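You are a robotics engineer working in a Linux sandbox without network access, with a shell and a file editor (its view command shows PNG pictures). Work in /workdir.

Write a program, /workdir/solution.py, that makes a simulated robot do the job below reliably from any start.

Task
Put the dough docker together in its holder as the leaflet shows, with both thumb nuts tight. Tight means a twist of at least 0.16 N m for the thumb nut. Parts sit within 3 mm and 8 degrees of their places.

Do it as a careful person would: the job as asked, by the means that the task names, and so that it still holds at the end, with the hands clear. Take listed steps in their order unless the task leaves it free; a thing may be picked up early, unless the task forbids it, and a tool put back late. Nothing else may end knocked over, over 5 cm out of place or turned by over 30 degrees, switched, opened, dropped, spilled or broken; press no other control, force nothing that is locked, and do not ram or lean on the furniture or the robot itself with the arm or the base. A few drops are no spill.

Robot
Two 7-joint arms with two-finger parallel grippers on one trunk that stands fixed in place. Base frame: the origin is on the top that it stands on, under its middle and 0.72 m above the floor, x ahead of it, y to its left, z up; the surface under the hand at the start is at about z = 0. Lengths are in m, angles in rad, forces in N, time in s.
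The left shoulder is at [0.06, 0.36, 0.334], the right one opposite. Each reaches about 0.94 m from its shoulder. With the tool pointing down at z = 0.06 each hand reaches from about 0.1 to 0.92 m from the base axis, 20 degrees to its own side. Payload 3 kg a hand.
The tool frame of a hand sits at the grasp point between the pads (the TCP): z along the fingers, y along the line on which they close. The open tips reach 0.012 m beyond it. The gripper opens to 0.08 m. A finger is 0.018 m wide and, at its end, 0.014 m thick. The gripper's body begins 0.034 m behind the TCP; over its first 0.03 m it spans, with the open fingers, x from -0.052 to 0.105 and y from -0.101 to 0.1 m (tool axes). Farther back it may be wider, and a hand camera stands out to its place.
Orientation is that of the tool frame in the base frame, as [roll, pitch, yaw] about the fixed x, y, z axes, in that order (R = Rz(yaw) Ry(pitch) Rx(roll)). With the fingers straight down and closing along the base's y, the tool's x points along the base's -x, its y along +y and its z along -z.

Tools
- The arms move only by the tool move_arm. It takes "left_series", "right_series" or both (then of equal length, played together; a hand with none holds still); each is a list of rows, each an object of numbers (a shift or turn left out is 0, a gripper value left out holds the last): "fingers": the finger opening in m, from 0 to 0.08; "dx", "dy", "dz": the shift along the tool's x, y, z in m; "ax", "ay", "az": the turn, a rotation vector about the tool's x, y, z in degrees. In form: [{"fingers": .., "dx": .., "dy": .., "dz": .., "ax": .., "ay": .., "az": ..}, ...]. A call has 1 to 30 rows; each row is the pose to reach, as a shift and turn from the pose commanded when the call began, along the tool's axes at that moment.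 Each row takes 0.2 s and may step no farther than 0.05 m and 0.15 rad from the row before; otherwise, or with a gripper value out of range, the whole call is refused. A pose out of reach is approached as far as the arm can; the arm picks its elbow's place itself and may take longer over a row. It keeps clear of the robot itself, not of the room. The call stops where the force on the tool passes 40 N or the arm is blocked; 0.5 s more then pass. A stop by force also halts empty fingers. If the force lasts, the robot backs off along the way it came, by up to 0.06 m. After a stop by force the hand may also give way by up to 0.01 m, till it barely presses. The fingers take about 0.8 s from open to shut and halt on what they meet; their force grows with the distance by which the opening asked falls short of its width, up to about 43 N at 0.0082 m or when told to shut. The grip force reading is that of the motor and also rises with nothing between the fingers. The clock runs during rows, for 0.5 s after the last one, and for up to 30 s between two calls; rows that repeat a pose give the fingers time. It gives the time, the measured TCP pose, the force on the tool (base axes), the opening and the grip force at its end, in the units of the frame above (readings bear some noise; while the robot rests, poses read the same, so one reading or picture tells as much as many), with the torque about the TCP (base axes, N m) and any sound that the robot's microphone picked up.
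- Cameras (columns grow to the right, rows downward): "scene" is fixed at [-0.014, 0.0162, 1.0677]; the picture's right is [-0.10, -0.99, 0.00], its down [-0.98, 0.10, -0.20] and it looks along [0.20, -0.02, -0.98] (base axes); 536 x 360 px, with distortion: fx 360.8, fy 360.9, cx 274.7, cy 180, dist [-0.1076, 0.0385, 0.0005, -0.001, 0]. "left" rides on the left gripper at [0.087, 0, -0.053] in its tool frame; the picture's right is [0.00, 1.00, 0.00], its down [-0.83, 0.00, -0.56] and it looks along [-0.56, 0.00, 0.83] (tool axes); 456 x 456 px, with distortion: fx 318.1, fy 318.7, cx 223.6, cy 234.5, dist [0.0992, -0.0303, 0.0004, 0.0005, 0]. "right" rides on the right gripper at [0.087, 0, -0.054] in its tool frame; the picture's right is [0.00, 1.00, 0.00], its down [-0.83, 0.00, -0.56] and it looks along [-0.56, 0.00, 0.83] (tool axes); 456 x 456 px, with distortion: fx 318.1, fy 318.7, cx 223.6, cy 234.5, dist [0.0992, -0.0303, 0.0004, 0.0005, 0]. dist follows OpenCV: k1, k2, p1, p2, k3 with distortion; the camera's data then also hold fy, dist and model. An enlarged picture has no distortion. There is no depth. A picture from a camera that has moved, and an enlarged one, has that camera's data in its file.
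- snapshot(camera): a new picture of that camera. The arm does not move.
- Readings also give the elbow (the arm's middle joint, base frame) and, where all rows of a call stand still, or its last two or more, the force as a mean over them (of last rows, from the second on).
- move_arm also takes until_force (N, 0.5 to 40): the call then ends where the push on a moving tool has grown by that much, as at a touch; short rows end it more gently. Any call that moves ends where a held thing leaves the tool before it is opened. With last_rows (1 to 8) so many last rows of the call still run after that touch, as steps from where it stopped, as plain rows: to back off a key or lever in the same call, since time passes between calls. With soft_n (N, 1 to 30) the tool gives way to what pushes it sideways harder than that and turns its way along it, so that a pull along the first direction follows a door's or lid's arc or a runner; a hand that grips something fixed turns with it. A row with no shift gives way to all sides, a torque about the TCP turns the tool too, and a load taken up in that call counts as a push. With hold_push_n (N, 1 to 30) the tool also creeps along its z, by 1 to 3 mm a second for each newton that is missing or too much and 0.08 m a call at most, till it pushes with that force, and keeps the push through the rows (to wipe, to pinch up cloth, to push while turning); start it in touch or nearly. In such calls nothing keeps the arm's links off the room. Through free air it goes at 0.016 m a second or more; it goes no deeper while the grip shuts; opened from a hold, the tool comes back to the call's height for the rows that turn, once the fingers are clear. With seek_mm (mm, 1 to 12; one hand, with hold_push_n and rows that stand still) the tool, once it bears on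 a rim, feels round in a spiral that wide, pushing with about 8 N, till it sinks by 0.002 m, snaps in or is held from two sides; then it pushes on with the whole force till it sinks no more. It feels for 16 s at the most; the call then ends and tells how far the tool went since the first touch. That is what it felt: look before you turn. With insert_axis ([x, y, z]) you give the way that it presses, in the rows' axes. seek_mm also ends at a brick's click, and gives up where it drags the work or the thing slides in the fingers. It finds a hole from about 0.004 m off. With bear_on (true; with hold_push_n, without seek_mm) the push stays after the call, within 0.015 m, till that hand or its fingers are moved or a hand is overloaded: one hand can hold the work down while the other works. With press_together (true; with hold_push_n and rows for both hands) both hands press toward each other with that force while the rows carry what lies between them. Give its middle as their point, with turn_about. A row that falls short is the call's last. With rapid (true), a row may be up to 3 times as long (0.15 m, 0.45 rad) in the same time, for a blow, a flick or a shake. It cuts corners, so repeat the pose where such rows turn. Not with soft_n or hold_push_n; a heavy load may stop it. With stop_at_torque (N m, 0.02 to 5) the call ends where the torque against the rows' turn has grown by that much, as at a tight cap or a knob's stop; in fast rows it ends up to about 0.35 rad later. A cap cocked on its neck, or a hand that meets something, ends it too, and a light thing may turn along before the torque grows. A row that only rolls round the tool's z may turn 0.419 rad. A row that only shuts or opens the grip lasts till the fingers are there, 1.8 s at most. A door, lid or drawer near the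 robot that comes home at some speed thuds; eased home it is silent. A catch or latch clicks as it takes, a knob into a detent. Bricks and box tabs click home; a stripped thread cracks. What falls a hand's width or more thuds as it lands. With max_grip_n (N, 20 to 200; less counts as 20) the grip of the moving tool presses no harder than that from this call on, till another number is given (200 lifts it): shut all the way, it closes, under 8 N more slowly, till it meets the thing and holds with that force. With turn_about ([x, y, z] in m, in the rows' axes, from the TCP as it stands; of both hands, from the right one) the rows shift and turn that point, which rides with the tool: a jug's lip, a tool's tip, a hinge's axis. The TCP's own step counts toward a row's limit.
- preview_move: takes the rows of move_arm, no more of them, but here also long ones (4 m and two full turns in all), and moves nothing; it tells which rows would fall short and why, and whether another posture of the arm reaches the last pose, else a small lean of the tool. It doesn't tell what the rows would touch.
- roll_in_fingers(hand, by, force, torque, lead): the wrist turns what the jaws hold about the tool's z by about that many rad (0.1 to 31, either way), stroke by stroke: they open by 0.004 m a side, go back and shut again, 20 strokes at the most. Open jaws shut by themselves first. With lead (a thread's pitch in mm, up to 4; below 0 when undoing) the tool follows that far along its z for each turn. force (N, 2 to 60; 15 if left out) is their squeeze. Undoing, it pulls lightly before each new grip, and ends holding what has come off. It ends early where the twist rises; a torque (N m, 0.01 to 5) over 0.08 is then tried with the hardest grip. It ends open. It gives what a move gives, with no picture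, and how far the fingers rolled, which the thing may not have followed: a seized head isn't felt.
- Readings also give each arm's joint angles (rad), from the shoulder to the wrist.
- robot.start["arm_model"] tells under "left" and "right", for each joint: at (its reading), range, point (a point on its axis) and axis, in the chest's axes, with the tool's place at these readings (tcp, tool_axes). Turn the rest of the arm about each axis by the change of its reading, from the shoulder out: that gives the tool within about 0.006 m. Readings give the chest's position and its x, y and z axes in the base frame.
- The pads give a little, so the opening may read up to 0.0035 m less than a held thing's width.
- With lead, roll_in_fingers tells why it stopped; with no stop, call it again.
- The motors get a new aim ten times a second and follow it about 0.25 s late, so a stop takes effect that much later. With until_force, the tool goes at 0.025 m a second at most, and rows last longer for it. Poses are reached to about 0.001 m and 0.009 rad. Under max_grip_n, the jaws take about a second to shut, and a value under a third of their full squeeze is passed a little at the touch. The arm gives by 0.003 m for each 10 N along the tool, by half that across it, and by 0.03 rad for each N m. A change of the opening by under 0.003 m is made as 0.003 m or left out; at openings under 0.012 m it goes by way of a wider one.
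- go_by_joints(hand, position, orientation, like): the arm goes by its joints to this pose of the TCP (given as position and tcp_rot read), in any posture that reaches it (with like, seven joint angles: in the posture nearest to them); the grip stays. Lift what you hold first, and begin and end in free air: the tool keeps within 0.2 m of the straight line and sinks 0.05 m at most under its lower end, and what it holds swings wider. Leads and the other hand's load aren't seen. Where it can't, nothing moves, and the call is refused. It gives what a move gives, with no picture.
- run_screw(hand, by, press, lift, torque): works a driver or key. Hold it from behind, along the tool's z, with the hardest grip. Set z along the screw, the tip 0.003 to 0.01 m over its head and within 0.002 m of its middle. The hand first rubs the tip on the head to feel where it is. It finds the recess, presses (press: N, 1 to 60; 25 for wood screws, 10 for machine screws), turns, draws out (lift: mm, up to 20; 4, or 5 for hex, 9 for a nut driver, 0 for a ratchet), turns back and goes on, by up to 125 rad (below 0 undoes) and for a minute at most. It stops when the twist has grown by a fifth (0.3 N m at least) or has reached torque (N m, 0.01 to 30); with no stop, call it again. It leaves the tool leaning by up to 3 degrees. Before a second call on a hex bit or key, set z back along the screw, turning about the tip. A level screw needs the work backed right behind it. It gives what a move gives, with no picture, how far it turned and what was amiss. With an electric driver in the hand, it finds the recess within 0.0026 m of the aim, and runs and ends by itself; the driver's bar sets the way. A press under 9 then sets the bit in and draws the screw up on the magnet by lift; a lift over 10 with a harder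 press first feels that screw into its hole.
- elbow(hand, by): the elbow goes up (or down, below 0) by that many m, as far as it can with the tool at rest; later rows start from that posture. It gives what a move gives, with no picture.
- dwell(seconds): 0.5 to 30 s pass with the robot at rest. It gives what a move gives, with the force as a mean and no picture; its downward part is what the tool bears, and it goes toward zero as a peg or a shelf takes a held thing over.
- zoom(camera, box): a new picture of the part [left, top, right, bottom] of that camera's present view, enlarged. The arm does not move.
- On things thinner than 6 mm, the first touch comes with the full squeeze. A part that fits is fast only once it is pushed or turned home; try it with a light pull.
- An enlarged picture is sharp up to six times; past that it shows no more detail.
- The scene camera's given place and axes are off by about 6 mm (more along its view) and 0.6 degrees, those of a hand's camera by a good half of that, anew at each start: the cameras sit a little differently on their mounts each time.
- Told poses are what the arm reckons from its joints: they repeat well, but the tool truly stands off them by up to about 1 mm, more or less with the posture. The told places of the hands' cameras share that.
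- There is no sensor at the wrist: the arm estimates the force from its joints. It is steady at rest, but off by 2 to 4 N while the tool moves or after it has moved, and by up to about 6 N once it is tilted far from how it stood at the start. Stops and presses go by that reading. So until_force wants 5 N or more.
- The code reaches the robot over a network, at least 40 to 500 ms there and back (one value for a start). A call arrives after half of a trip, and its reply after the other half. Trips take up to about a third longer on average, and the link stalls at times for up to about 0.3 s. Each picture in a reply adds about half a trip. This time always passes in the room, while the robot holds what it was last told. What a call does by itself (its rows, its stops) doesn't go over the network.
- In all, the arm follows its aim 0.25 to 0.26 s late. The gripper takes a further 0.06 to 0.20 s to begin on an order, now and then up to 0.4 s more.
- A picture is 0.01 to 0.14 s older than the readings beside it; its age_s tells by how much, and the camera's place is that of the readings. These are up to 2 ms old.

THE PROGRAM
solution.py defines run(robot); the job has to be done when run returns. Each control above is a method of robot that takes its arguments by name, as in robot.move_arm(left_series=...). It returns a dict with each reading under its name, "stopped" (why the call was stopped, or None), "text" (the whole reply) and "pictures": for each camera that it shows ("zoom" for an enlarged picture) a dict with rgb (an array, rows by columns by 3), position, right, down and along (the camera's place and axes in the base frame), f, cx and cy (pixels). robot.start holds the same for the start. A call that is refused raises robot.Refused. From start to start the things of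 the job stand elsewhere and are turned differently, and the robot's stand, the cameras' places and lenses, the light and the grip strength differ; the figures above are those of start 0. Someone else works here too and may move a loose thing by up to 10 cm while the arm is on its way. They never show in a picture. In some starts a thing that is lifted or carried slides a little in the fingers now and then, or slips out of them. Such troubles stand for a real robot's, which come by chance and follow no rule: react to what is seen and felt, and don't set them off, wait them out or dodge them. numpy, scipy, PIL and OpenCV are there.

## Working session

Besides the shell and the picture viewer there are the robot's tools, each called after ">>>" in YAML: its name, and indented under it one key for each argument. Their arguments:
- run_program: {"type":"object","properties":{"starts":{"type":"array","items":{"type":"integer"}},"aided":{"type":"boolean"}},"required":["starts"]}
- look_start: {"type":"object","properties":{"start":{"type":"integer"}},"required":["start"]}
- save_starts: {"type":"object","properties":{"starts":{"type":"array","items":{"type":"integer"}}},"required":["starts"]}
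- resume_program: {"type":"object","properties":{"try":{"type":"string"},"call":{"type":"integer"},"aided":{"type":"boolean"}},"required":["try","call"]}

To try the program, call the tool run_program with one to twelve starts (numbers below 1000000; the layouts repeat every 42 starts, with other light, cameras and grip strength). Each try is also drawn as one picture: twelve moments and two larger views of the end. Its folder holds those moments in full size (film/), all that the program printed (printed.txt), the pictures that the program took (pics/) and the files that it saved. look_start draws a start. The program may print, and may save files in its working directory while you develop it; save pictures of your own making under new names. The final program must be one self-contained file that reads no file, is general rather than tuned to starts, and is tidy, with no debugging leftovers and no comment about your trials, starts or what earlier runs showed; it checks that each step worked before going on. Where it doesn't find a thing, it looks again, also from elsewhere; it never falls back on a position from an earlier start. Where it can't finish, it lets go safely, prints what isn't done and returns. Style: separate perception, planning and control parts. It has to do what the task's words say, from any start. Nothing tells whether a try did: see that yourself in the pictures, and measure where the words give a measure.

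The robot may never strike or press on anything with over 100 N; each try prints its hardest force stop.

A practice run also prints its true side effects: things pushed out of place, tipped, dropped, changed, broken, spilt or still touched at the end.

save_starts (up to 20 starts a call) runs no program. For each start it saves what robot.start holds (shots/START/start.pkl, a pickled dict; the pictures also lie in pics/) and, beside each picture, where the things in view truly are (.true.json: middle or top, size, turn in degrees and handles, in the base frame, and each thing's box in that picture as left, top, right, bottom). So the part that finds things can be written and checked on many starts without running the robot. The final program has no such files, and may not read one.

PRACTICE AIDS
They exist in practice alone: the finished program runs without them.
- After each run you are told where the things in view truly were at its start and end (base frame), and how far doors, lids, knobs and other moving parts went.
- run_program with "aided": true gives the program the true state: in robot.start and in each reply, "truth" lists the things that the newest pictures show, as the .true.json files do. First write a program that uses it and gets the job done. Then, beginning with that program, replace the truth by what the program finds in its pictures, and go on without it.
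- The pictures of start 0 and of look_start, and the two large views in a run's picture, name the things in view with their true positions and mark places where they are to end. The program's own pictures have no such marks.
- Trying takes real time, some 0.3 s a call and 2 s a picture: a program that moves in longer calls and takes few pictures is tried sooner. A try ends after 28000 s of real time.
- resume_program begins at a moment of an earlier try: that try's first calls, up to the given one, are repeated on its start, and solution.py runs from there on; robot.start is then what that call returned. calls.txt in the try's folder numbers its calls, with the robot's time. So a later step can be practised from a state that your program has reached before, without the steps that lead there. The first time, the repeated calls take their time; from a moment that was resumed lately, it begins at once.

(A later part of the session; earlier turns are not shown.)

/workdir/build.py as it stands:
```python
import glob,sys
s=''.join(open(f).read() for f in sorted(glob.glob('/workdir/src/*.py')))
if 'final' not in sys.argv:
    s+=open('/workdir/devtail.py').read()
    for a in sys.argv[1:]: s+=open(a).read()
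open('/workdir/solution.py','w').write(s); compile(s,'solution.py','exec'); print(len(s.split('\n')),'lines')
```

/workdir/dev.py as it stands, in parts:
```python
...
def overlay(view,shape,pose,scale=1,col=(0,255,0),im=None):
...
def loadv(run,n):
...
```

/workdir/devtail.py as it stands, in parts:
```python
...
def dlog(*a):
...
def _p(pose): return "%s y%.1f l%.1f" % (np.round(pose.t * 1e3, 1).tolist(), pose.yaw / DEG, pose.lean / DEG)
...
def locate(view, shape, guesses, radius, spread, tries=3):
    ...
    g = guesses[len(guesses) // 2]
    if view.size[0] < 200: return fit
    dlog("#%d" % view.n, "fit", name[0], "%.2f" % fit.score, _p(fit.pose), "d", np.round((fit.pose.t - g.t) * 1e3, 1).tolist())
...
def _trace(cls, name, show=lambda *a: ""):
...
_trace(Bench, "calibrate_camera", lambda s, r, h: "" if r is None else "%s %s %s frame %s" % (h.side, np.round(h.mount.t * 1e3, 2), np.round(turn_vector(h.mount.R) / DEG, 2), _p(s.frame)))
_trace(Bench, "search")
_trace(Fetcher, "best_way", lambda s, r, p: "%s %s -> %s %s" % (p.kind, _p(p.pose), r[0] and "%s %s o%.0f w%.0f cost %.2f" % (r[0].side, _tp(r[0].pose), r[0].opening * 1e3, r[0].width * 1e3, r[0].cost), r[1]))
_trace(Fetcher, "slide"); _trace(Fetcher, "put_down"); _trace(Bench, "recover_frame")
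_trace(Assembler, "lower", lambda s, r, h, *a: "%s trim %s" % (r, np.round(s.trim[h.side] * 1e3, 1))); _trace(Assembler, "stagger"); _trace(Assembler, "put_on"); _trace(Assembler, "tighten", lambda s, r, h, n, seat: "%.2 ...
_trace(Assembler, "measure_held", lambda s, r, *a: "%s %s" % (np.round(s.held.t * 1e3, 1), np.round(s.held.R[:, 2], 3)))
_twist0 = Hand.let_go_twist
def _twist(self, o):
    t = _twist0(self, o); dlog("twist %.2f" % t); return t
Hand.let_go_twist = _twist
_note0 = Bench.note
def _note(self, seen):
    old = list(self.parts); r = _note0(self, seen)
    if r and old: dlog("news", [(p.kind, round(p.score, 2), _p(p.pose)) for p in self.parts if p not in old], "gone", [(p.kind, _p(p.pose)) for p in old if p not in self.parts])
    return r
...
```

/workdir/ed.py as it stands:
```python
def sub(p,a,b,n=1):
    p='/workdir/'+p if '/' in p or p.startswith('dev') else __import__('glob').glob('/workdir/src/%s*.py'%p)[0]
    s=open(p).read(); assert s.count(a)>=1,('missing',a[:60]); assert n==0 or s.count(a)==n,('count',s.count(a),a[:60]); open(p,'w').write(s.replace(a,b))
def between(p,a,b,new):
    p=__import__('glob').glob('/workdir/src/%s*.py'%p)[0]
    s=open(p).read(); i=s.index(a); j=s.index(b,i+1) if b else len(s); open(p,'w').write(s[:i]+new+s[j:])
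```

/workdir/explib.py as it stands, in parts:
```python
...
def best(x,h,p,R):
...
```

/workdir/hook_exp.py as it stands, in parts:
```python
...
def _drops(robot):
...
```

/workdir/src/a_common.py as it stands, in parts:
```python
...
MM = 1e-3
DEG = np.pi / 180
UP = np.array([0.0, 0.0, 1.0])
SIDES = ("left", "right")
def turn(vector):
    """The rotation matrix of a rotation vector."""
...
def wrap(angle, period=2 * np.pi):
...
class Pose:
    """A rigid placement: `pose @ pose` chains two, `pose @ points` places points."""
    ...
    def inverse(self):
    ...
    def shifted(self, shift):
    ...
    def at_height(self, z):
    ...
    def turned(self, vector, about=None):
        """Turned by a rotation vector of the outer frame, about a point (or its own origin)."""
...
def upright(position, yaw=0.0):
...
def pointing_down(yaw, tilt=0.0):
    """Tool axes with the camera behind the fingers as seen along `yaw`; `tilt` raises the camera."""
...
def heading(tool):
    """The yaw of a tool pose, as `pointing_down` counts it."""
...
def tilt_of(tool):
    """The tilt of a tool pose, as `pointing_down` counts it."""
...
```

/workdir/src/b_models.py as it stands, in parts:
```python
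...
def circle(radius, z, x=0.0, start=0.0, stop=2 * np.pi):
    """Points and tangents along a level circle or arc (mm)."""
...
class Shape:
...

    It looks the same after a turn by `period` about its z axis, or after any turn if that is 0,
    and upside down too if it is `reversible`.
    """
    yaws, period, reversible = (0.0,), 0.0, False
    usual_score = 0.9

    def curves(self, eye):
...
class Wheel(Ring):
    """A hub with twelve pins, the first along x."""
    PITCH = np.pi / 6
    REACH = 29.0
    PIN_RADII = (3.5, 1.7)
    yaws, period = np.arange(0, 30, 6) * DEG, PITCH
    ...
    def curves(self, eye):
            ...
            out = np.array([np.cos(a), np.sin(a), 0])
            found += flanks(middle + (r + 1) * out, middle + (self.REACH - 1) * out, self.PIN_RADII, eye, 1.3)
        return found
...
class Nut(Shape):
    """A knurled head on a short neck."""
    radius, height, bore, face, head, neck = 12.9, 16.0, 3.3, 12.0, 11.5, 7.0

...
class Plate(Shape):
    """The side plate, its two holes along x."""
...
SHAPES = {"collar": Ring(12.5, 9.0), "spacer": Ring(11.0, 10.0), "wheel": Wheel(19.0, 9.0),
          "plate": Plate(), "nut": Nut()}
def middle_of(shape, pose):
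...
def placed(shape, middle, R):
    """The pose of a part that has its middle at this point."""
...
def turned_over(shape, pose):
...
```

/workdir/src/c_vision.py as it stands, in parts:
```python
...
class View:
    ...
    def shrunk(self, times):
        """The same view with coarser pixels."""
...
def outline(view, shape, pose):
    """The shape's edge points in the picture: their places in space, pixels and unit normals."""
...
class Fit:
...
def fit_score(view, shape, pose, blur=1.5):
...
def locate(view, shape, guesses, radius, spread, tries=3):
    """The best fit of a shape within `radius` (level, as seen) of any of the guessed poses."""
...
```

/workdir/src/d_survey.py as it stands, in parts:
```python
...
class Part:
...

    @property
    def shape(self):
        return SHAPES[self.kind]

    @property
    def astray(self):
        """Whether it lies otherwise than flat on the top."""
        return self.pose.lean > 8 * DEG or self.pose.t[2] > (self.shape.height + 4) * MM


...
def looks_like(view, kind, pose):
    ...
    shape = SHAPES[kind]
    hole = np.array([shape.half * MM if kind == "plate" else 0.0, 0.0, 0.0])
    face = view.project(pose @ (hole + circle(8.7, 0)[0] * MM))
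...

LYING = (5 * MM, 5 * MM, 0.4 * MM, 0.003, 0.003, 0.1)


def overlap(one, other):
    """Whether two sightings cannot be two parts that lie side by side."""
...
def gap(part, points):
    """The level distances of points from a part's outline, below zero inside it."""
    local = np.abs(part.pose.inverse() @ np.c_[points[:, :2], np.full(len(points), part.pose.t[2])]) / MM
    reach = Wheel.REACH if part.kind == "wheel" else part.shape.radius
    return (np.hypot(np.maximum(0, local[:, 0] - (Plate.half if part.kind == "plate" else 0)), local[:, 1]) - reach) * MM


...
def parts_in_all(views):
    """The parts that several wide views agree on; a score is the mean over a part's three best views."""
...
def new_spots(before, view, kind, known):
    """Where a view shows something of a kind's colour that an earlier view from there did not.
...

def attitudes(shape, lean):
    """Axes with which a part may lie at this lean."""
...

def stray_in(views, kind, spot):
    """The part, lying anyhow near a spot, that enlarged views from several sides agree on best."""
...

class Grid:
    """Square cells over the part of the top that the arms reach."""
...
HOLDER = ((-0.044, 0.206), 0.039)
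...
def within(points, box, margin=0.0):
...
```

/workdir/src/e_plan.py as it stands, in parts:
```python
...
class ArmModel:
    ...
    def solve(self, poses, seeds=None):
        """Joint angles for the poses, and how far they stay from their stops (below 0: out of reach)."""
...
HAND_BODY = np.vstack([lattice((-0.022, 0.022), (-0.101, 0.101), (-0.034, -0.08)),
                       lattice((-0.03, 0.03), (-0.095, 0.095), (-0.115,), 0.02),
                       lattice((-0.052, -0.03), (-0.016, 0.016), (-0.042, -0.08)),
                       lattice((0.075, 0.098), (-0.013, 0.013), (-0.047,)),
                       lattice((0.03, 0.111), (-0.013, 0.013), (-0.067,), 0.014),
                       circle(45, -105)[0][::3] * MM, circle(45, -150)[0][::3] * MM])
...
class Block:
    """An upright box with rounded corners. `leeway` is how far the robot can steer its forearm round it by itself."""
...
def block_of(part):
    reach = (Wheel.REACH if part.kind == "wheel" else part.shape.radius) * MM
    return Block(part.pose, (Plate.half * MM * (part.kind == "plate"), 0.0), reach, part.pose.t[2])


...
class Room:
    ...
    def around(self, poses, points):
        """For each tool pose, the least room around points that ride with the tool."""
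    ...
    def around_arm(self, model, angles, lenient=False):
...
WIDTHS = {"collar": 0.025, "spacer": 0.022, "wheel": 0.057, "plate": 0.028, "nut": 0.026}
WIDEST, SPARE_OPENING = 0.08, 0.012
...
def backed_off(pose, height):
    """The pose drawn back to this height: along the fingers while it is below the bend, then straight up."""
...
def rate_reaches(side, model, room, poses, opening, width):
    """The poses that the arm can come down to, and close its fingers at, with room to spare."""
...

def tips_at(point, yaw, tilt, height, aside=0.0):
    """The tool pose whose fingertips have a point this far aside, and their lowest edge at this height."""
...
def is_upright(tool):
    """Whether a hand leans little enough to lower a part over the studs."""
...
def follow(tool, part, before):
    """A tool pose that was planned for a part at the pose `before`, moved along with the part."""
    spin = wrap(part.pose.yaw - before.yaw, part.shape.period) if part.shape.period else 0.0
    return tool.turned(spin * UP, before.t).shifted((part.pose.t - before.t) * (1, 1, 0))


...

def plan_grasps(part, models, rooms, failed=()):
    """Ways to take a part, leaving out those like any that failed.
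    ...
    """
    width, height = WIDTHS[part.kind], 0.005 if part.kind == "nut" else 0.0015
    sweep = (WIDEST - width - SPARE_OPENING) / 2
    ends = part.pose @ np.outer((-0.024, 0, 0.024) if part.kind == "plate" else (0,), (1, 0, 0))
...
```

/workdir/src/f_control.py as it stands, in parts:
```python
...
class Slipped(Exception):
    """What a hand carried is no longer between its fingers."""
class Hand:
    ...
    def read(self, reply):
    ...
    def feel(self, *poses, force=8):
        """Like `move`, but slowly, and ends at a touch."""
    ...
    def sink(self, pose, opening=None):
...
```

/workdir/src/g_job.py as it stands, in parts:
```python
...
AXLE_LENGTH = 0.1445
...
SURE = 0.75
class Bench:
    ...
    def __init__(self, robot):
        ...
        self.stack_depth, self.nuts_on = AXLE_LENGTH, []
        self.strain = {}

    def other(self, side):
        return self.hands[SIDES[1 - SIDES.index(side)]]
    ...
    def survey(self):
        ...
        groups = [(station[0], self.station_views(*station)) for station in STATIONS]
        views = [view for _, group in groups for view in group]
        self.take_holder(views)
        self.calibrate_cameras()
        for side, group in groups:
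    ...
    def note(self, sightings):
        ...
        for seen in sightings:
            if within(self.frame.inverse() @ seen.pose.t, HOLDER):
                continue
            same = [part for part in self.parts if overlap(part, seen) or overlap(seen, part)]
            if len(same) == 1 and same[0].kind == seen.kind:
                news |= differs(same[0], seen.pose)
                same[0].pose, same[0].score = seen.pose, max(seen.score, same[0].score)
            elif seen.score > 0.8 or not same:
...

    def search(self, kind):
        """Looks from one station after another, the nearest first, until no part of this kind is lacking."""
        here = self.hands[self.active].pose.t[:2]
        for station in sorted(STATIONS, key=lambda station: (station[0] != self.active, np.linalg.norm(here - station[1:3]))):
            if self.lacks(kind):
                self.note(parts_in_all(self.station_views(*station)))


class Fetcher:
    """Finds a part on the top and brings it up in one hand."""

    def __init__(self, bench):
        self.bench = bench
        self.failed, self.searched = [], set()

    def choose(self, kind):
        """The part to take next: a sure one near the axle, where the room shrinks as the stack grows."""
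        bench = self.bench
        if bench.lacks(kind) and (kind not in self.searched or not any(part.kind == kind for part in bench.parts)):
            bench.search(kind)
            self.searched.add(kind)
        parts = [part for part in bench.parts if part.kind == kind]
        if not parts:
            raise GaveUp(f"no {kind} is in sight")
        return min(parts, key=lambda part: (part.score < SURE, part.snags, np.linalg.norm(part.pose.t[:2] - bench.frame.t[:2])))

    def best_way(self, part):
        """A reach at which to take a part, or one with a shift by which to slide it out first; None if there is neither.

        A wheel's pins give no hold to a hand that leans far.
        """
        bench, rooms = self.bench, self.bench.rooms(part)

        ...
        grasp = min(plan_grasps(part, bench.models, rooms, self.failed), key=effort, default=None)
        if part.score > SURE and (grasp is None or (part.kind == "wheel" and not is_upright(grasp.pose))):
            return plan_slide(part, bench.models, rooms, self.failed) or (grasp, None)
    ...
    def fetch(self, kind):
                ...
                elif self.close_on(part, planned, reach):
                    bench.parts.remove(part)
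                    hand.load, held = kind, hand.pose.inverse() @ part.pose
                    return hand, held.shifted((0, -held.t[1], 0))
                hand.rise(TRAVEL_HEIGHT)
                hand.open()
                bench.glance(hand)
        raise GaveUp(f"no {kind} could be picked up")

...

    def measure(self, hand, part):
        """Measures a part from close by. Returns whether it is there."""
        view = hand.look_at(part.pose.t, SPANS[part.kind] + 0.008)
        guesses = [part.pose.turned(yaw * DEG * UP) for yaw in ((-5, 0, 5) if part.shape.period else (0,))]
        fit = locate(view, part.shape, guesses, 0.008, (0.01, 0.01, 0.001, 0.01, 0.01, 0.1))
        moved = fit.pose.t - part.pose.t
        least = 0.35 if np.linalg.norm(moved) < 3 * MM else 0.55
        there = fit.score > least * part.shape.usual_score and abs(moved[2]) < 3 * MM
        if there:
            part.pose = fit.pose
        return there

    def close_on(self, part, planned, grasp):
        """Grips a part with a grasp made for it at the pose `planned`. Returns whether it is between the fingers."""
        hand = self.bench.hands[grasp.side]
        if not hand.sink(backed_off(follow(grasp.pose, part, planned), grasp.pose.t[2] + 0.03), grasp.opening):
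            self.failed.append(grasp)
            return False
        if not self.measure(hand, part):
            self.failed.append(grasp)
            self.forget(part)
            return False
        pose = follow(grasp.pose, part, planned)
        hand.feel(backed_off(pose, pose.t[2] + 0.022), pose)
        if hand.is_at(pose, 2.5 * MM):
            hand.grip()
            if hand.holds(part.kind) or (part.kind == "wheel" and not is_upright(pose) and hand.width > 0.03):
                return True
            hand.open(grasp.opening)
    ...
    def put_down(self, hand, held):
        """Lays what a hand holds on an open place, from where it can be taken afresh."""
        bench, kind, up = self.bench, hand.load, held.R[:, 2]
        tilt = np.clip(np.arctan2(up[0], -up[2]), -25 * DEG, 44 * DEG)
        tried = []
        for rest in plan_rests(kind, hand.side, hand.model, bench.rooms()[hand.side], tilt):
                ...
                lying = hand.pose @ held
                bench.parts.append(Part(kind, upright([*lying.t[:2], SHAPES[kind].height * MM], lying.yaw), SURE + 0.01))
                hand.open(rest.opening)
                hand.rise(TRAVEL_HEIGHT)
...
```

```bash
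cd /workdir && for d in runs/02[1-5]_*; do n=$(grep -c slipped $d/printed.txt); echo "$d $n $(grep slipped $d/printed.txt | awk '{print $2}' | tr '\n' ' ')"; done; python3 - <<'E'
import glob,re
W={'collar':25,'spacer':22,'wheel':57,'plate':28,'nut':26}
for f in sorted(glob.glob('/workdir/runs/025_*/dev.log')):
    L=[l for l in open(f) if re.search(r' (move|go_b) [lr] ',l)]
    for a,b in zip(L,L[1:]):
        wa,wb=(float(re.search(r' w([\d.]+) F',x).group(1)) for x in (a,b))
        if wb<3 and 18<wa<60 and a.split()[3]==b.split()[3]: print(f.split('/')[3],a[:75].strip(),'=>',b[:75].strip())
E
```

```text
runs/021_start1 2 collar wheel 
runs/021_start11 0 
runs/021_start16 0 
runs/021_start21 1 wheel 
runs/021_start3 0 
runs/021_start34 2 wheel wheel 
runs/021_start4 0 
runs/021_start5 0 
runs/021_start6 0 
runs/022_start34 0 
runs/023_start34 0 
runs/024_start34 0 
runs/025_start10 3 wheel wheel spacer 
runs/025_start12 0 
runs/025_start15 0 
runs/025_start16 0 
runs/025_start18 1 plate 
runs/025_start21 1 collar 
runs/025_start22 0 
runs/025_start34 1 spacer 
runs/025_start7 2 wheel wheel 
025_start10 706.2 #329 move l [378.4, -228.9, 13.4] h0.3 t-0.1 w19.8 F [2.6, 1.2, -1.6 => 707.8 #330 move l [378.8, -229.1, 96.7] h0.3 t0.0 w0.0 F [2.6, 0.5, 0.0] M
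025_start18 688.1 #400 move l [248.9, -243.7, 15.8] h-46.5 t13.9 w25.4 F [0.3, 1.5, 0. => 689.9 #401 move l [258.5, -252.9, 169.9] h-46.4 t14.0 w0.0 F [-1.9, -0.2,
025_start34 546.2 #332 move l [318.9, 144.0, 40.4] h119.9 t-24.9 w19.7 F [-0.4, -1.3, => 548.4 #333 move l [314.4, 151.7, 24.7] h119.7 t-24.9 w0.0 F [1.3, -1.1, 0.
```

```bash
cd /workdir && python3 - <<'E'
import glob,re
for f in sorted(glob.glob('/workdir/runs/02[15]_*/dev.log')):
    L=[l for l in open(f) if re.search(r' (move|go_b) [lr] ',l)]
    for a,b in zip(L,L[1:]):
        wa,wb=(float(re.search(r' w([\d.]+) F',x).group(1)) for x in (a,b))
        if 50<wa<58 and wb<50 and a.split()[3]==b.split()[3]: print(f.split('/')[3],a[:70].strip(),'=>',b[7:70].strip(),b[b.index('] ',b.index(' q ')):][:130].strip())
E
```

```text
021_start1 673.6 #363 move r [237.1, 273.1, 279.9] h125.2 t0.1 w56.2 F [-2.4, -1 => #364 go_b r [260.8, 240.3, 284.3] h104.8 t-0.2 w45.0 F [-1.5, - ]  stopped (right hand): the held thing left the tool; the commanded pose is now the measured one heard: thud stopped (right hand)
021_start21 180.1 #108 move r [232.3, 20.4, 182.7] h14.7 t14.1 w56.2 F [1.9, 0.1, => #109 move r [231.4, 19.7, 161.6] h14.6 t14.1 w46.8 F [1.4, 0.6, ] {'until_force': 8} stopped in row 5 (right hand): the held thing left the tool; the commanded pose is now the measured one stopp
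021_start34 165.8 #99 move r [236.7, 75.8, 280.0] h91.2 t13.9 w56.3 F [1.8, -0.6, => #100 go_b r [331.1, -8.6, 279.5] h19.6 t13.8 w35.7 F [1.0, 0.0, ]  stopped (right hand): the held thing left the tool; the commanded pose is now the measured one heard: thud stopped (right hand)
021_start34 415.6 #246 move l [349.3, 96.2, 280.9] h-61.7 t-0.3 w56.3 F [-0.6, 0. => #247 go_b l [333.4, 3.1, 282.2] h-28.8 t0.0 w37.6 F [-0.3, -0.7 ]  stopped (left hand): the held thing left the tool; the commanded pose is now the measured one heard: thud stopped (left hand):
025_start10 226.1 #111 move r [279.3, 84.1, 279.8] h136.7 t14.0 w56.1 F [0.7, 0.5 => #112 go_b r [293.9, 65.8, 279.1] h115.4 t13.8 w42.6 F [0.9, 0.1 ]  stopped (right hand): the held thing left the tool; the commanded pose is now the measured one heard: thud stopped (right hand)
025_start10 413.2 #185 move l [198.8, -122.5, 14.0] h17.8 t0.1 w56.1 F [3.8, 1.0, => #186 move l [199.2, -121.6, 127.6] h17.7 t-0.1 w37.6 F [1.9, 0. ]  stopped in row 4 (left hand): the held thing left the tool; the commanded pose is now the measured one stopped in row 4 (left h
025_start7 259.4 #151 move l [366.3, 67.7, 279.6] h-102.2 t0.2 w56.4 F [0.5, 1.5 => #152 go_b l [358.3, 43.9, 280.4] h-78.1 t0.4 w32.6 F [0.1, 0.7, ]  stopped (left hand): the held thing left the tool; the commanded pose is now the measured one heard: thud stopped (left hand):
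025_start7 488.4 #262 move r [124.7, 132.4, 14.0] h14.5 t0.0 w56.1 F [-0.5, -1.1 => #263 move r [124.3, 132.2, 174.6] h14.6 t-0.1 w32.6 F [-1.5, -0 ]  stopped in row 5 (right hand): the held thing left the tool; the commanded pose is now the measured one heard: thud stopped in
```

```bash
cd /workdir && cat > t13.py <<'E'
from dev import *
import re
sh=SHAPES['nut']; ims=[]
for run in ['021_start4']+[r[5:] for r in sorted(glob.glob('runs/025_*'))]:
    log=open('runs/%s/dev.log'%run).read()
    for n,s,t,y in re.findall(r'#(\d+) fit nut (\S+) \[(.*?)\] y(\S+)',log):
        t=np.array(t.split(','),float)*MM
        if t[2]>0.03: continue
        v=loadv(run,int(n)); p=upright([*t[:2],0.016])
        a,b=(locate(v,sh,[g],0.008,(0.01,0.01,0.001,0.01,0.01,0.1)) for g in (p,turned_over(sh,p)))
        print(run,n,s,np.round(t,3),'up %.2f over %.2f'%(a.score,b.score))
        if len(ims)<8 and (run=='021_start4' or len(ims)<8): ims+=[overlay(v,sh,a.pose),overlay(v,sh,b.pose)]
cv2.imwrite('view/m.png',cv2.resize(np.vstack([np.hstack(ims[:4]),np.hstack(ims[4:8])]),None,fx=.7,fy=.7))
E
python3 t13.py
```

```text
021_start4 86 0.70 [ 0.324 -0.105  0.017] up 0.58 over 0.17
021_start4 124 0.77 [ 0.328 -0.128  0.018] up 0.71 over 0.21
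021_start4 174 0.83 [ 0.316 -0.151  0.017] up 0.81 over 0.18
021_start4 210 0.82 [ 0.316 -0.15   0.017] up 0.82 over 0.21
021_start4 260 0.83 [ 0.315 -0.151  0.017] up 0.82 over 0.20
021_start4 296 0.83 [ 0.315 -0.15   0.017] up 0.81 over 0.20
021_start4 346 0.83 [ 0.315 -0.149  0.017] up 0.82 over 0.19
021_start4 381 0.82 [ 0.317 -0.15   0.017] up 0.81 over 0.19
021_start4 434 0.82 [0.182 0.149 0.017] up 0.81 over 0.24
021_start4 479 0.82 [0.181 0.149 0.017] up 0.83 over 0.25
021_start4 529 0.82 [0.181 0.149 0.017] up 0.80 over 0.21
025_start10 515 0.59 [ 0.066 -0.123  0.016] up 0.61 over 0.23
025_start10 528 0.91 [ 0.307 -0.263  0.017] up 0.91 over 0.30
025_start10 671 0.80 [0.471 0.14  0.016] up 0.78 over 0.23
025_start12 429 0.82 [ 0.294 -0.042  0.017] up 0.80 over 0.24
025_start12 579 0.90 [ 0.292 -0.152  0.016] up 0.91 over 0.44
025_start15 508 0.82 [ 0.27  -0.246  0.017] up 0.81 over 0.25
025_start15 647 0.91 [ 0.349 -0.352  0.017] up 0.92 over 0.31
025_start18 430 0.89 [ 0.242 -0.148  0.017] up 0.89 over 0.27
025_start18 562 0.87 [ 0.404 -0.167  0.017] up 0.88 over 0.28
025_start22 395 0.66 [ 0.123 -0.038  0.017] up 0.62 over 0.22
025_start22 621 0.77 [ 0.45  -0.102  0.017] up 0.79 over 0.10
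025_start22 634 0.83 [0.332 0.14  0.017] up 0.77 over 0.31
025_start34 442 0.93 [ 0.216 -0.173  0.018] up 0.93 over 0.23
025_start34 595 0.90 [ 0.45  -0.208  0.016] up 0.91 over 0.32
025_start7 452 0.87 [ 0.317 -0.224  0.017] up 0.87 over 0.26
025_start7 598 0.80 [ 0.074 -0.133  0.016] up 0.82 over 0.14
025_start7 611 0.79 [0.331 0.14  0.017] up 0.73 over 0.25
```

View /workdir/view/m.png

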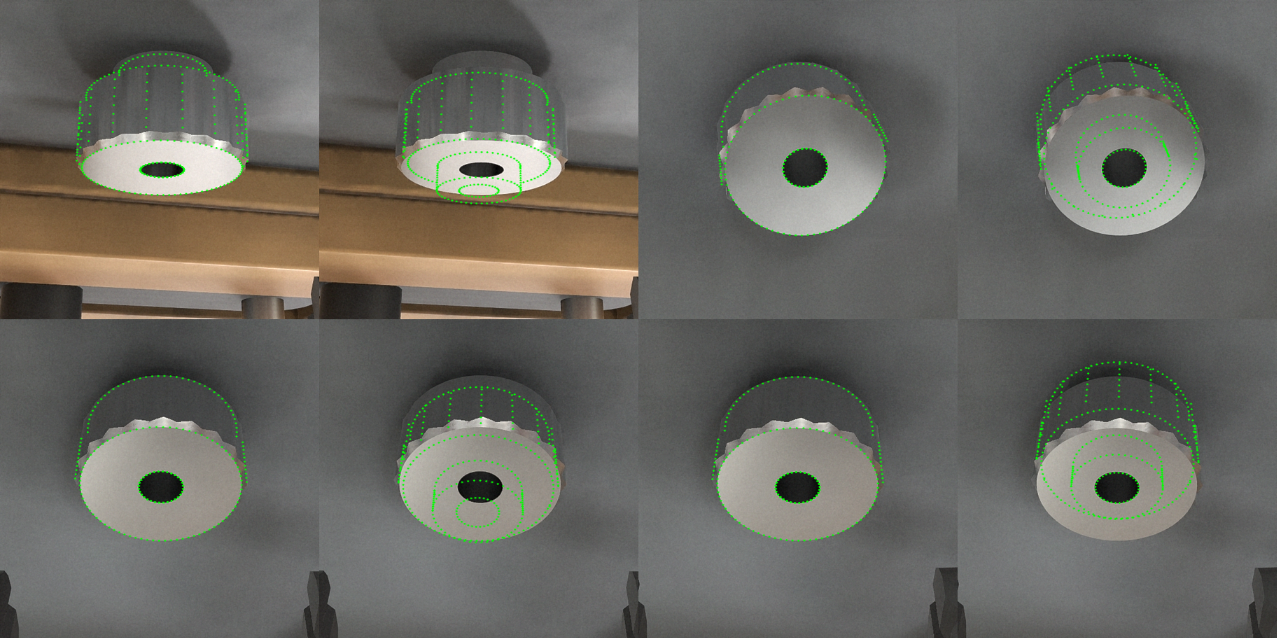

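```bash
cd /workdir && python3 - <<'E'
from ed import *
sub('b','12.0, 11.5, 7.0','12.0, 11.7, 7.8')
# ---- perception
sub('d','''    @property
    def astray(self):
        """Whether it lies otherwise than flat on the top."""
        return self.pose.lean > 8 * DEG or self.pose.t[2] > (self.shape.height + 4) * MM
''','''    @property
    def middle(self):
        return middle_of(self.shape, self.pose)

    @property
    def astray(self):
        """Whether it lies otherwise than flat on the top."""
        return self.pose.lean > 6 * DEG or self.pose.t[2] > (self.shape.height + 5) * MM
''')
sub('d','''    local = np.abs(part.pose.inverse() @ np.c_[points[:, :2], np.full(len(points), part.pose.t[2])]) / MM
    reach = Wheel.REACH if part.kind == "wheel" else part.shape.radius
    return (np.hypot(np.maximum(0, local[:, 0] - (Plate.half if part.kind == "plate" else 0)), local[:, 1]) - reach) * MM
''','''    local = np.abs(upright(part.middle, part.pose.yaw).inverse() @ points) / MM
    return (np.hypot(np.maximum(0, local[:, 0] - part.shape.half), local[:, 1]) - part.shape.reach) * MM
''')
sub('d','hole = np.array([shape.half * MM if kind == "plate" else 0.0, 0.0, 0.0])','hole = np.array([shape.half * MM, 0.0, 0.0])')
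sub('b','''    and upside down too if it is `reversible`.
    """
    yaws, period, reversible = (0.0,), 0.0, False
    usual_score = 0.9
''','''    and upside down too if it is `reversible`. Seen from above, a part covers all within `reach`
    of its x axis from `-half` to `half`.
    """
    yaws, period, reversible, half = (0.0,), 0.0, False, 0.0
    usual_score = 0.9

    @property
    def reach(self):
        return self.radius
''')
sub('b','    REACH = 29.0\n','    reach = 29.0\n')
for f in 'beg':
    try: sub(f,'self.REACH','self.reach',0)
    except AssertionError: pass
between('d','def stray_in(views, kind, spot):','class Grid:','''def at_best_depth(views, shape, pose, eye, heights):
    """Moves a pose along its sight line from `eye` to the height at which the views agree with it best."""
    middle = middle_of(shape, pose)
    poses = [pose.shifted((middle - eye) * (z - middle[2]) / (middle - eye)[2]) for z in heights]
    return max((Fit(pose, sum(fit_score(view, shape, pose) for view in views)) for pose in poses), key=lambda fit: fit.score)


def stray_in(views, kind, spot):
    """The part, lying anyhow near a spot, that enlarged views from several sides agree on best."""
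    shape, coarse, guesses, parts = SHAPES[kind], [view.shrunk(2) for view in views], [], []
    for view in coarse:
        for lean in np.arange(0, 91 if shape.reversible else 181, 22.5) * DEG:
            fit = locate(view, shape, [placed(shape, spot, R) for R in attitudes(shape, lean)], 0.025, ANYHOW)
            guesses.append(at_best_depth(coarse, shape, fit.pose, view.camera.t, spot[2] + np.arange(-0.008, 0.04, 0.003)))
    for guess in sorted(guesses, key=lambda fit: -fit.score)[:6]:
        fits = [locate(view, shape, [guess.pose], 0.003, (0.002, 0.002, 0.001, 0.1, 0.1, 0.1)) for view in views]
        view, fit = max(zip(views, fits), key=lambda pair: pair[1].score)
        heights = middle_of(shape, fit.pose)[2] + np.arange(-4, 4.1, 0.5) * MM
        pose = at_best_depth(views, shape, fit.pose, view.camera.t, heights).pose
        pose = turned_over(shape, pose) if shape.reversible and pose.R[2, 2] < 0 else pose
        parts.append(Part(kind, pose, np.mean(sorted(fit.score for fit in fits)[-3:]) / shape.usual_score))
    return max(parts, key=lambda part: part.score)


''')
sub('d','LYING = (5 * MM, 5 * MM, 0.4 * MM, 0.003, 0.003, 0.1)\n','LYING = (5 * MM, 5 * MM, 0.4 * MM, 0.003, 0.003, 0.1)\nANYHOW = (5 * MM, 5 * MM, 2 * MM, 0.2, 0.2, 0.2)\n')
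# ---- planning
sub('e','''    reach = (Wheel.REACH if part.kind == "wheel" else part.shape.radius) * MM
    return Block(part.pose, (Plate.half * MM * (part.kind == "plate"), 0.0), reach, part.pose.t[2])
''','''    shape, lean = part.shape, part.pose.lean
    rise = shape.height / 2 * abs(np.cos(lean)) + shape.reach * np.sin(lean) + shape.half * abs(part.pose.R[2, 0])
    return Block(upright(part.middle, part.pose.yaw), (shape.half * MM, 0.0), shape.reach * MM, part.middle[2] + rise * MM)
''')
sub('e','Wheel.REACH','Wheel.reach',0)
sub('e','''def plan_grasps(part, models, rooms, failed=()):''','''TILTS = np.arange(-30, 49, 6) * DEG


def righting(shape, held):
    """The tilt at which a hand holds a part as nearly upright as it can, and the lean that is left then."""
    rises = np.array([pointing_down(0, tilt)[2] @ held.R[:, 2] for tilt in TILTS])
    rises = np.abs(rises) if shape.reversible else rises
    return TILTS[rises.argmax()], np.arccos(min(rises.max(), 1.0))


def stray_grasps(part, models, rooms):
    """Ways to take by its rim a part that lies anyhow, so that the hand can lay it down as flat as may be."""
    def askew(yaw):
        across = turn(yaw * UP)[:, 1] @ part.pose.R
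        return np.hypot(across[2], across[0] * (part.kind == "plate"))

    yaws = np.arange(72) * 5 * DEG
    yaws = [yaw for yaw in yaws if askew(yaw) < min(map(askew, yaws)) + 0.1][::3 if part.pose.lean < 6 * DEG and part.kind != "plate" else 1]
    width, grasps = WIDTHS[part.kind], []
    for depth, along, extra in ((0.008, 0, 0.0), (0.003, 0, 0.3), (0.003, -0.006, 0.8), (0.003, 0.006, 0.8)):
        poses = [tips_at(part.middle + along * turn(yaw * UP)[:, 0], yaw, tilt, max(0.0015, part.middle[2] - depth))
                 for yaw in yaws for tilt in TILTS]
        for side in rooms:
            for grasp in rate_reaches(side, models[side], rooms[side], poses, width + SPARE_OPENING, width):
                tilt, left = righting(part.shape, grasp.pose.inverse() @ part.pose)
                grasp.cost += extra + 6 * left + 0.3 * (abs(tilt) + abs(tilt_of(grasp.pose))) + 3 * askew(heading(grasp.pose))
                grasps.append(grasp)
    return grasps


def plan_grasps(part, models, rooms, failed=()):''')
sub('e','''    width, height = WIDTHS[part.kind], 0.005 if part.kind == "nut" else 0.0015
''','''    if part.astray:
        return [grasp for grasp in stray_grasps(part, models, rooms) if not any(map(grasp.is_like, failed))]
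    width, height = WIDTHS[part.kind], 0.005 if part.kind == "nut" else 0.0015
''')
sub('e','''    spin = wrap(part.pose.yaw - before.yaw, part.shape.period) if part.shape.period else 0.0
    return tool.turned(spin * UP, before.t).shifted((part.pose.t - before.t) * (1, 1, 0))
''','''    spin = wrap(part.pose.yaw - before.yaw, part.shape.period) if part.shape.period and not part.astray else 0.0
    return tool.turned(spin * UP, before.t).shifted((part.middle - middle_of(part.shape, before)) * (1, 1, 0))
''')
# ---- job
sub('g','''        self.strain = {}

''','''        self.strain, self.first_views = {}, {}

''')
sub('g','''        views = [view for _, group in groups for view in group]
''','''        views = [view for _, group in groups for view in group]
        self.first_views = {station: group[0] for station, (_, group) in zip(STATIONS, groups) if group}
''')
sub('g','''            if within(self.frame.inverse() @ seen.pose.t, HOLDER):
                continue
            same = [part for part in self.parts if overlap(part, seen) or overlap(seen, part)]
''','''            same = [part for part in self.parts if overlap(part, seen) or overlap(seen, part)]
            if within(self.frame.inverse() @ seen.pose.t, HOLDER) or any(part.astray for part in same):
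                continue
''')
between('g','    def search(self, kind):','class Fetcher:','''    def search(self, kind):
        """Looks from one station after another, the nearest first, until no part of this kind is lacking.

        A part that fell may lean, stand on edge or lie on the holder. It shows as a change since the survey.
        """
        here, spots = self.hands[self.active].pose.t[:2], []
        stack = self.frame @ np.vstack([circle(Wheel.reach, -depth / MM)[0] for depth in (AXLE_LENGTH, self.stack_depth)]) * MM
        for station in sorted(STATIONS, key=lambda station: (station[0] != self.active, np.linalg.norm(here - station[1:3]))):
            views = self.station_views(*station) if self.lacks(kind) else []
            self.note(parts_in_all(views))
            if views and station in self.first_views:
                spots += new_spots(self.first_views[station], views[0], kind, stack)
        spots = [spot for spot in spots if all(part.score < SURE or gap(part, spot[None])[0] > 3 * MM for part in self.parts)]
        for spot in likeliest_first(spots)[:6] + [self.stud(1).t - 0.014 * UP] * (self.stack_depth > PLATE_DEPTH):
            if self.lacks(kind):
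                self.examine(kind, spot)

    def examine(self, kind, spot):
        """Looks at a spot from several sides for a part that lies anyhow, and takes it in if it is there."""
        hand = self.use(SIDES[int(spot[1] < self.frame.t[1])])
        room, inward, views = self.rooms()[hand.side], -1 if hand.side == "left" else 1, []
        for yaw, tilt in ((0, 34), (0, 12), (80, 12), (-50, 12), (130, 20), (45, 44), (-90, 30), (90, 34), (170, 14)):
            pose = hand.aimed_at(spot, 0.41 - 0.6 * spot[2], inward * yaw * DEG, tilt * DEG)
            if len(views) < 4 and can_hover(hand.model, room, pose) and hand.travel(pose):
                views.append(hand.look_at(spot, SPANS[kind] + 0.035))
        found = stray_in(views, kind, spot) if len(views) > 1 else None
        if found and found.score > 0.6 and np.linalg.norm((found.middle - self.frame.t)[:2]) > 0.01:
            self.parts = [part for part in self.parts if not overlap(part, found) or (part.kind != kind and part.score > SURE)]
            self.parts.append(replace(found, score=1.0))


''')
sub('g','stack = self.frame @ np.vstack([circle(Wheel.reach, -depth / MM)[0] for depth in (AXLE_LENGTH, self.stack_depth)]) * MM','stack = self.frame @ np.vstack([circle(Wheel.reach, 0)[0] * MM - depth * UP for depth in (AXLE_LENGTH, self.stack_depth)])')
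sub('d','def attitudes(shape, lean):','''def likeliest_first(spots):
    """One spot for each cluster of spots, the largest cluster first."""
    clusters = [[other for other in spots if np.linalg.norm(other - spot) < 0.025] for spot in spots]
    middles = []
    for cluster in sorted(clusters, key=len, reverse=True):
        if all(np.linalg.norm(np.mean(cluster, axis=0) - middle) > 0.02 for middle in middles):
            middles.append(np.mean(cluster, axis=0))
    return middles


def attitudes(shape, lean):''')
sub('e','def tips_at(','''def can_hover(model, room, pose):
    """Whether the arm reaches a pose high over the top with room to spare."""
    angles, margin = model.solve([pose])
    return margin[0] > 0.05 and min(room.around([pose], HAND_BODY)[0], room.around_arm(model, angles)[0]) > 0.02


def tips_at(''')
sub('g','key=lambda part: (part.score < SURE, part.snags, np.linalg.norm(part.pose.t[:2] - bench.frame.t[:2])))','key=lambda part: (part.score < SURE, part.snags, not part.astray, np.linalg.norm((part.pose.t - bench.frame.t)[:2])))')
sub('g','''        if part.score > SURE and (grasp is None or (part.kind == "wheel" and not is_upright(grasp.pose))):''','''        awkward = grasp is None or (part.kind == "wheel" and not part.astray and not is_upright(grasp.pose))
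        if awkward and part.score > SURE:''')
sub('g','''                    bench.parts.remove(part)
                    hand.load, held = kind, hand.pose.inverse() @ part.pose
                    return hand, held.shifted((0, -held.t[1], 0))
''','''                    bench.parts.remove(part)
                    hand.load, held = kind, hand.pose.inverse() @ part.pose
                    held = held.shifted((0, -middle_of(part.shape, held)[1], 0))
                    if not part.astray:
                        return hand, held
                    self.put_down(hand, held)
''')
between('g','    def measure(self, hand, part):','        pose = follow(grasp.pose, part, planned)\n        hand.feel(backed_off','''    def measure(self, hand, part):
        """Measures a part from close by. Returns whether it is there, and the right way up."""
        view, shape = hand.look_at(part.middle, SPANS[part.kind] + 0.008), part.shape
        guesses = [part.pose.turned(yaw * DEG * UP) for yaw in ((-5, 0, 5) if shape.period else (0,))]
        spread = (0.01, 0.01, 0.001, 0.1, 0.1, 0.1) if part.astray else (0.01, 0.01, 0.001, 0.01, 0.01, 0.1)
        fit = locate(view, shape, guesses, 0.008, spread)
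        moved = middle_of(shape, fit.pose) - part.middle
        least = 0.35 if np.linalg.norm(moved) < 3 * MM or part.astray else 0.55
        if not shape.reversible and locate(view, shape, [turned_over(shape, part.pose)], 0.008, spread).score > fit.score:
            return False
        there = fit.score > least * shape.usual_score and abs(moved[2]) < 3 * MM
        if there:
            part.pose = fit.pose
        return there

    def close_on(self, part, planned, grasp):
        """Grips a part with a grasp made for it at the pose `planned`. Returns whether it is between the fingers."""
        hand = self.bench.hands[grasp.side]
        if not hand.sink(backed_off(follow(grasp.pose, part, planned), grasp.pose.t[2] + 0.03), grasp.opening):
            self.failed.append(grasp)
            return False
        if not self.measure(hand, part):
            self.forget(part)
            if any(np.linalg.norm(grasp.pose.t - other.pose.t) < 0.02 for other in self.failed):
                self.bench.examine(part.kind, part.middle)
            self.failed.append(grasp)
            return False
''')
between('g','        bench, kind, up = self.bench, hand.load, held.R[:, 2]','        tried = []','''        bench, kind, shape = self.bench, hand.load, SHAPES[hand.load]
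        tilt, lean = righting(shape, held)
''')
sub('g','''                bench.parts.append(Part(kind, upright([*lying.t[:2], SHAPES[kind].height * MM], lying.yaw), SURE + 0.01))
''','''                flat = upright([*middle_of(shape, lying)[:2], shape.height * MM], lying.yaw)
                bench.parts.append(Part(kind, flat if lean < 45 * DEG else lying, SURE + 0.01))
''')
E
grep -n "REACH" src/*.py; python3 t11.py | grep -v " as"
```

```text
wheel 1.07 [-0.     -0.0015  0.0025] lean 18 [0.27 0.15 0.95] 5.8s [0.77, 0.47, 0.81]
nut 0.60 [-0.0009 -0.0012 -0.0006] lean 90 [ 0.51  0.86 -0.  ] 3.7s [0.54, 0.48]
collar 0.96 [ 0.0005 -0.0017  0.0016] lean 1 [0.01 0.   1.  ] 6.9s [0.11, 0.35, 0.62, 0.87, 0.34]
spacer 0.84 [-0.0003 -0.0003  0.0023] lean 90 [-0.51  0.86  0.  ] 3.0s [0.77, 0.74]
```

```bash
cd /workdir && python3 - <<'E'
from ed import *
between('g','    def measure(self, hand, part):','    def close_on(','''    def measure(self, hand, part):
        """Measures a part from close by, and which way up it lies. Returns whether it is there."""
        view, shape = hand.look_at(part.middle, SPANS[part.kind] + 0.008), part.shape
        guesses = [part.pose.turned(yaw * DEG * UP) for yaw in ((-5, 0, 5) if shape.period else (0,))]
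        guesses += [] if shape.reversible else [turned_over(shape, part.pose)]
        give = 0.1 if part.astray else 0.01
        fit = locate(view, shape, guesses, 0.008, (0.01, 0.01, 0.001, give, give, 0.1))
        moved = middle_of(shape, fit.pose) - part.middle
        least = 0.35 if np.linalg.norm(moved) < 3 * MM or part.astray else 0.55
        there = fit.score > least * shape.usual_score and abs(moved[2]) < 3 * MM
        if there:
            part.pose = fit.pose
        return there

''')
sub('g','''            self.failed.append(grasp)
            return False
        pose = follow(grasp.pose, part, planned)
''','''            self.failed.append(grasp)
            return False
        if part.pose.R[:, 2] @ planned.R[:, 2] < 0.9:
            return False
        pose = follow(grasp.pose, part, planned)
''')
sub('g','found.score > 0.6 and','found.score > 0.55 and')
sub('devtail.py','''_trace(Bench, "search")''','''_trace(Bench, "search")
_stray0 = stray_in
def stray_in(views, kind, spot):
    p = _stray0(views, kind, spot)
    near = [t for t in (_TRUTH[0] or []) if "centre" in t and np.linalg.norm(np.array(t["centre"]) - p.middle) < 0.035]
    dlog("STRAY", kind, [v.n for v in views], "spot", np.round(spot, 3).tolist(), "-> %.2f" % p.score, np.round(p.middle, 3).tolist(), "lean %.0f" % (p.pose.lean / DEG), "truth", [(t["name"][-6:], t["centre"], t.get("tilt")) for t in near])
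    ims = []
    for v in views:
        im = np.ascontiguousarray((np.clip(v.image ** 2 - 0.01, 0, 1) * 255).astype(np.uint8)[:, :, ::-1])
        for q in outline(v, p.shape, p.pose)[1]: cv2.circle(im, tuple(np.round(np.clip(q, -999, 999) * 16).astype(int).tolist()), 12, (0, 255, 0), -1, cv2.LINE_AA, 4)
        ims.append(im)
    cv2.imwrite("v/s%04d.jpg" % views[0].n, np.hstack(ims))
    return p''')
sub('devtail.py','if view.size[0] < 200: return fit','if view.size[0] < 300 or spread[:3] == (0.002, 0.002, 0.001): return fit')
sub('devtail.py','"%s %s -> %s %s" % (p.kind, _p(p.pose),','"%s%s %s -> %s %s" % (p.kind, " ASTRAY" * bool(p.astray), _p(p.pose),')
open('/workdir/hook_d.py','w').write('''
_thread0 = Assembler.thread; _rng = [None]; _drops = [0]
def _thread(self, hand, stud, phase):
    b = self.bench
    if _rng[0] is None: _rng[0] = np.random.default_rng(int(abs(b.frame.t[1]) * 1e7))
    r = _rng[0]
    if r.random() < (0.65 if hand.load in ("nut", "plate", "collar") else 0.33) and _drops[0] < 14:
        _drops[0] += 1
        at = b.frame @ np.array([r.uniform(-0.07, 0.14), r.choice([-1, 1]) * r.uniform(0.01, 0.075), 0])
        if hand.travel(Pose(at, pointing_down(r.uniform(-0.6, 0.6), r.uniform(-0.1, 0.25))).at_height(0.28)):
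            kind = hand.load; hand.open(); dlog("DROP", kind, np.round(b.frame.inverse() @ at, 3).tolist())
            raise Slipped("(test drop) " + kind)
    return _thread0(self, hand, stud, phase)
Assembler.thread = _thread
''')
E
python3 build.py hook_d.py
```

```text
2170 lines
```

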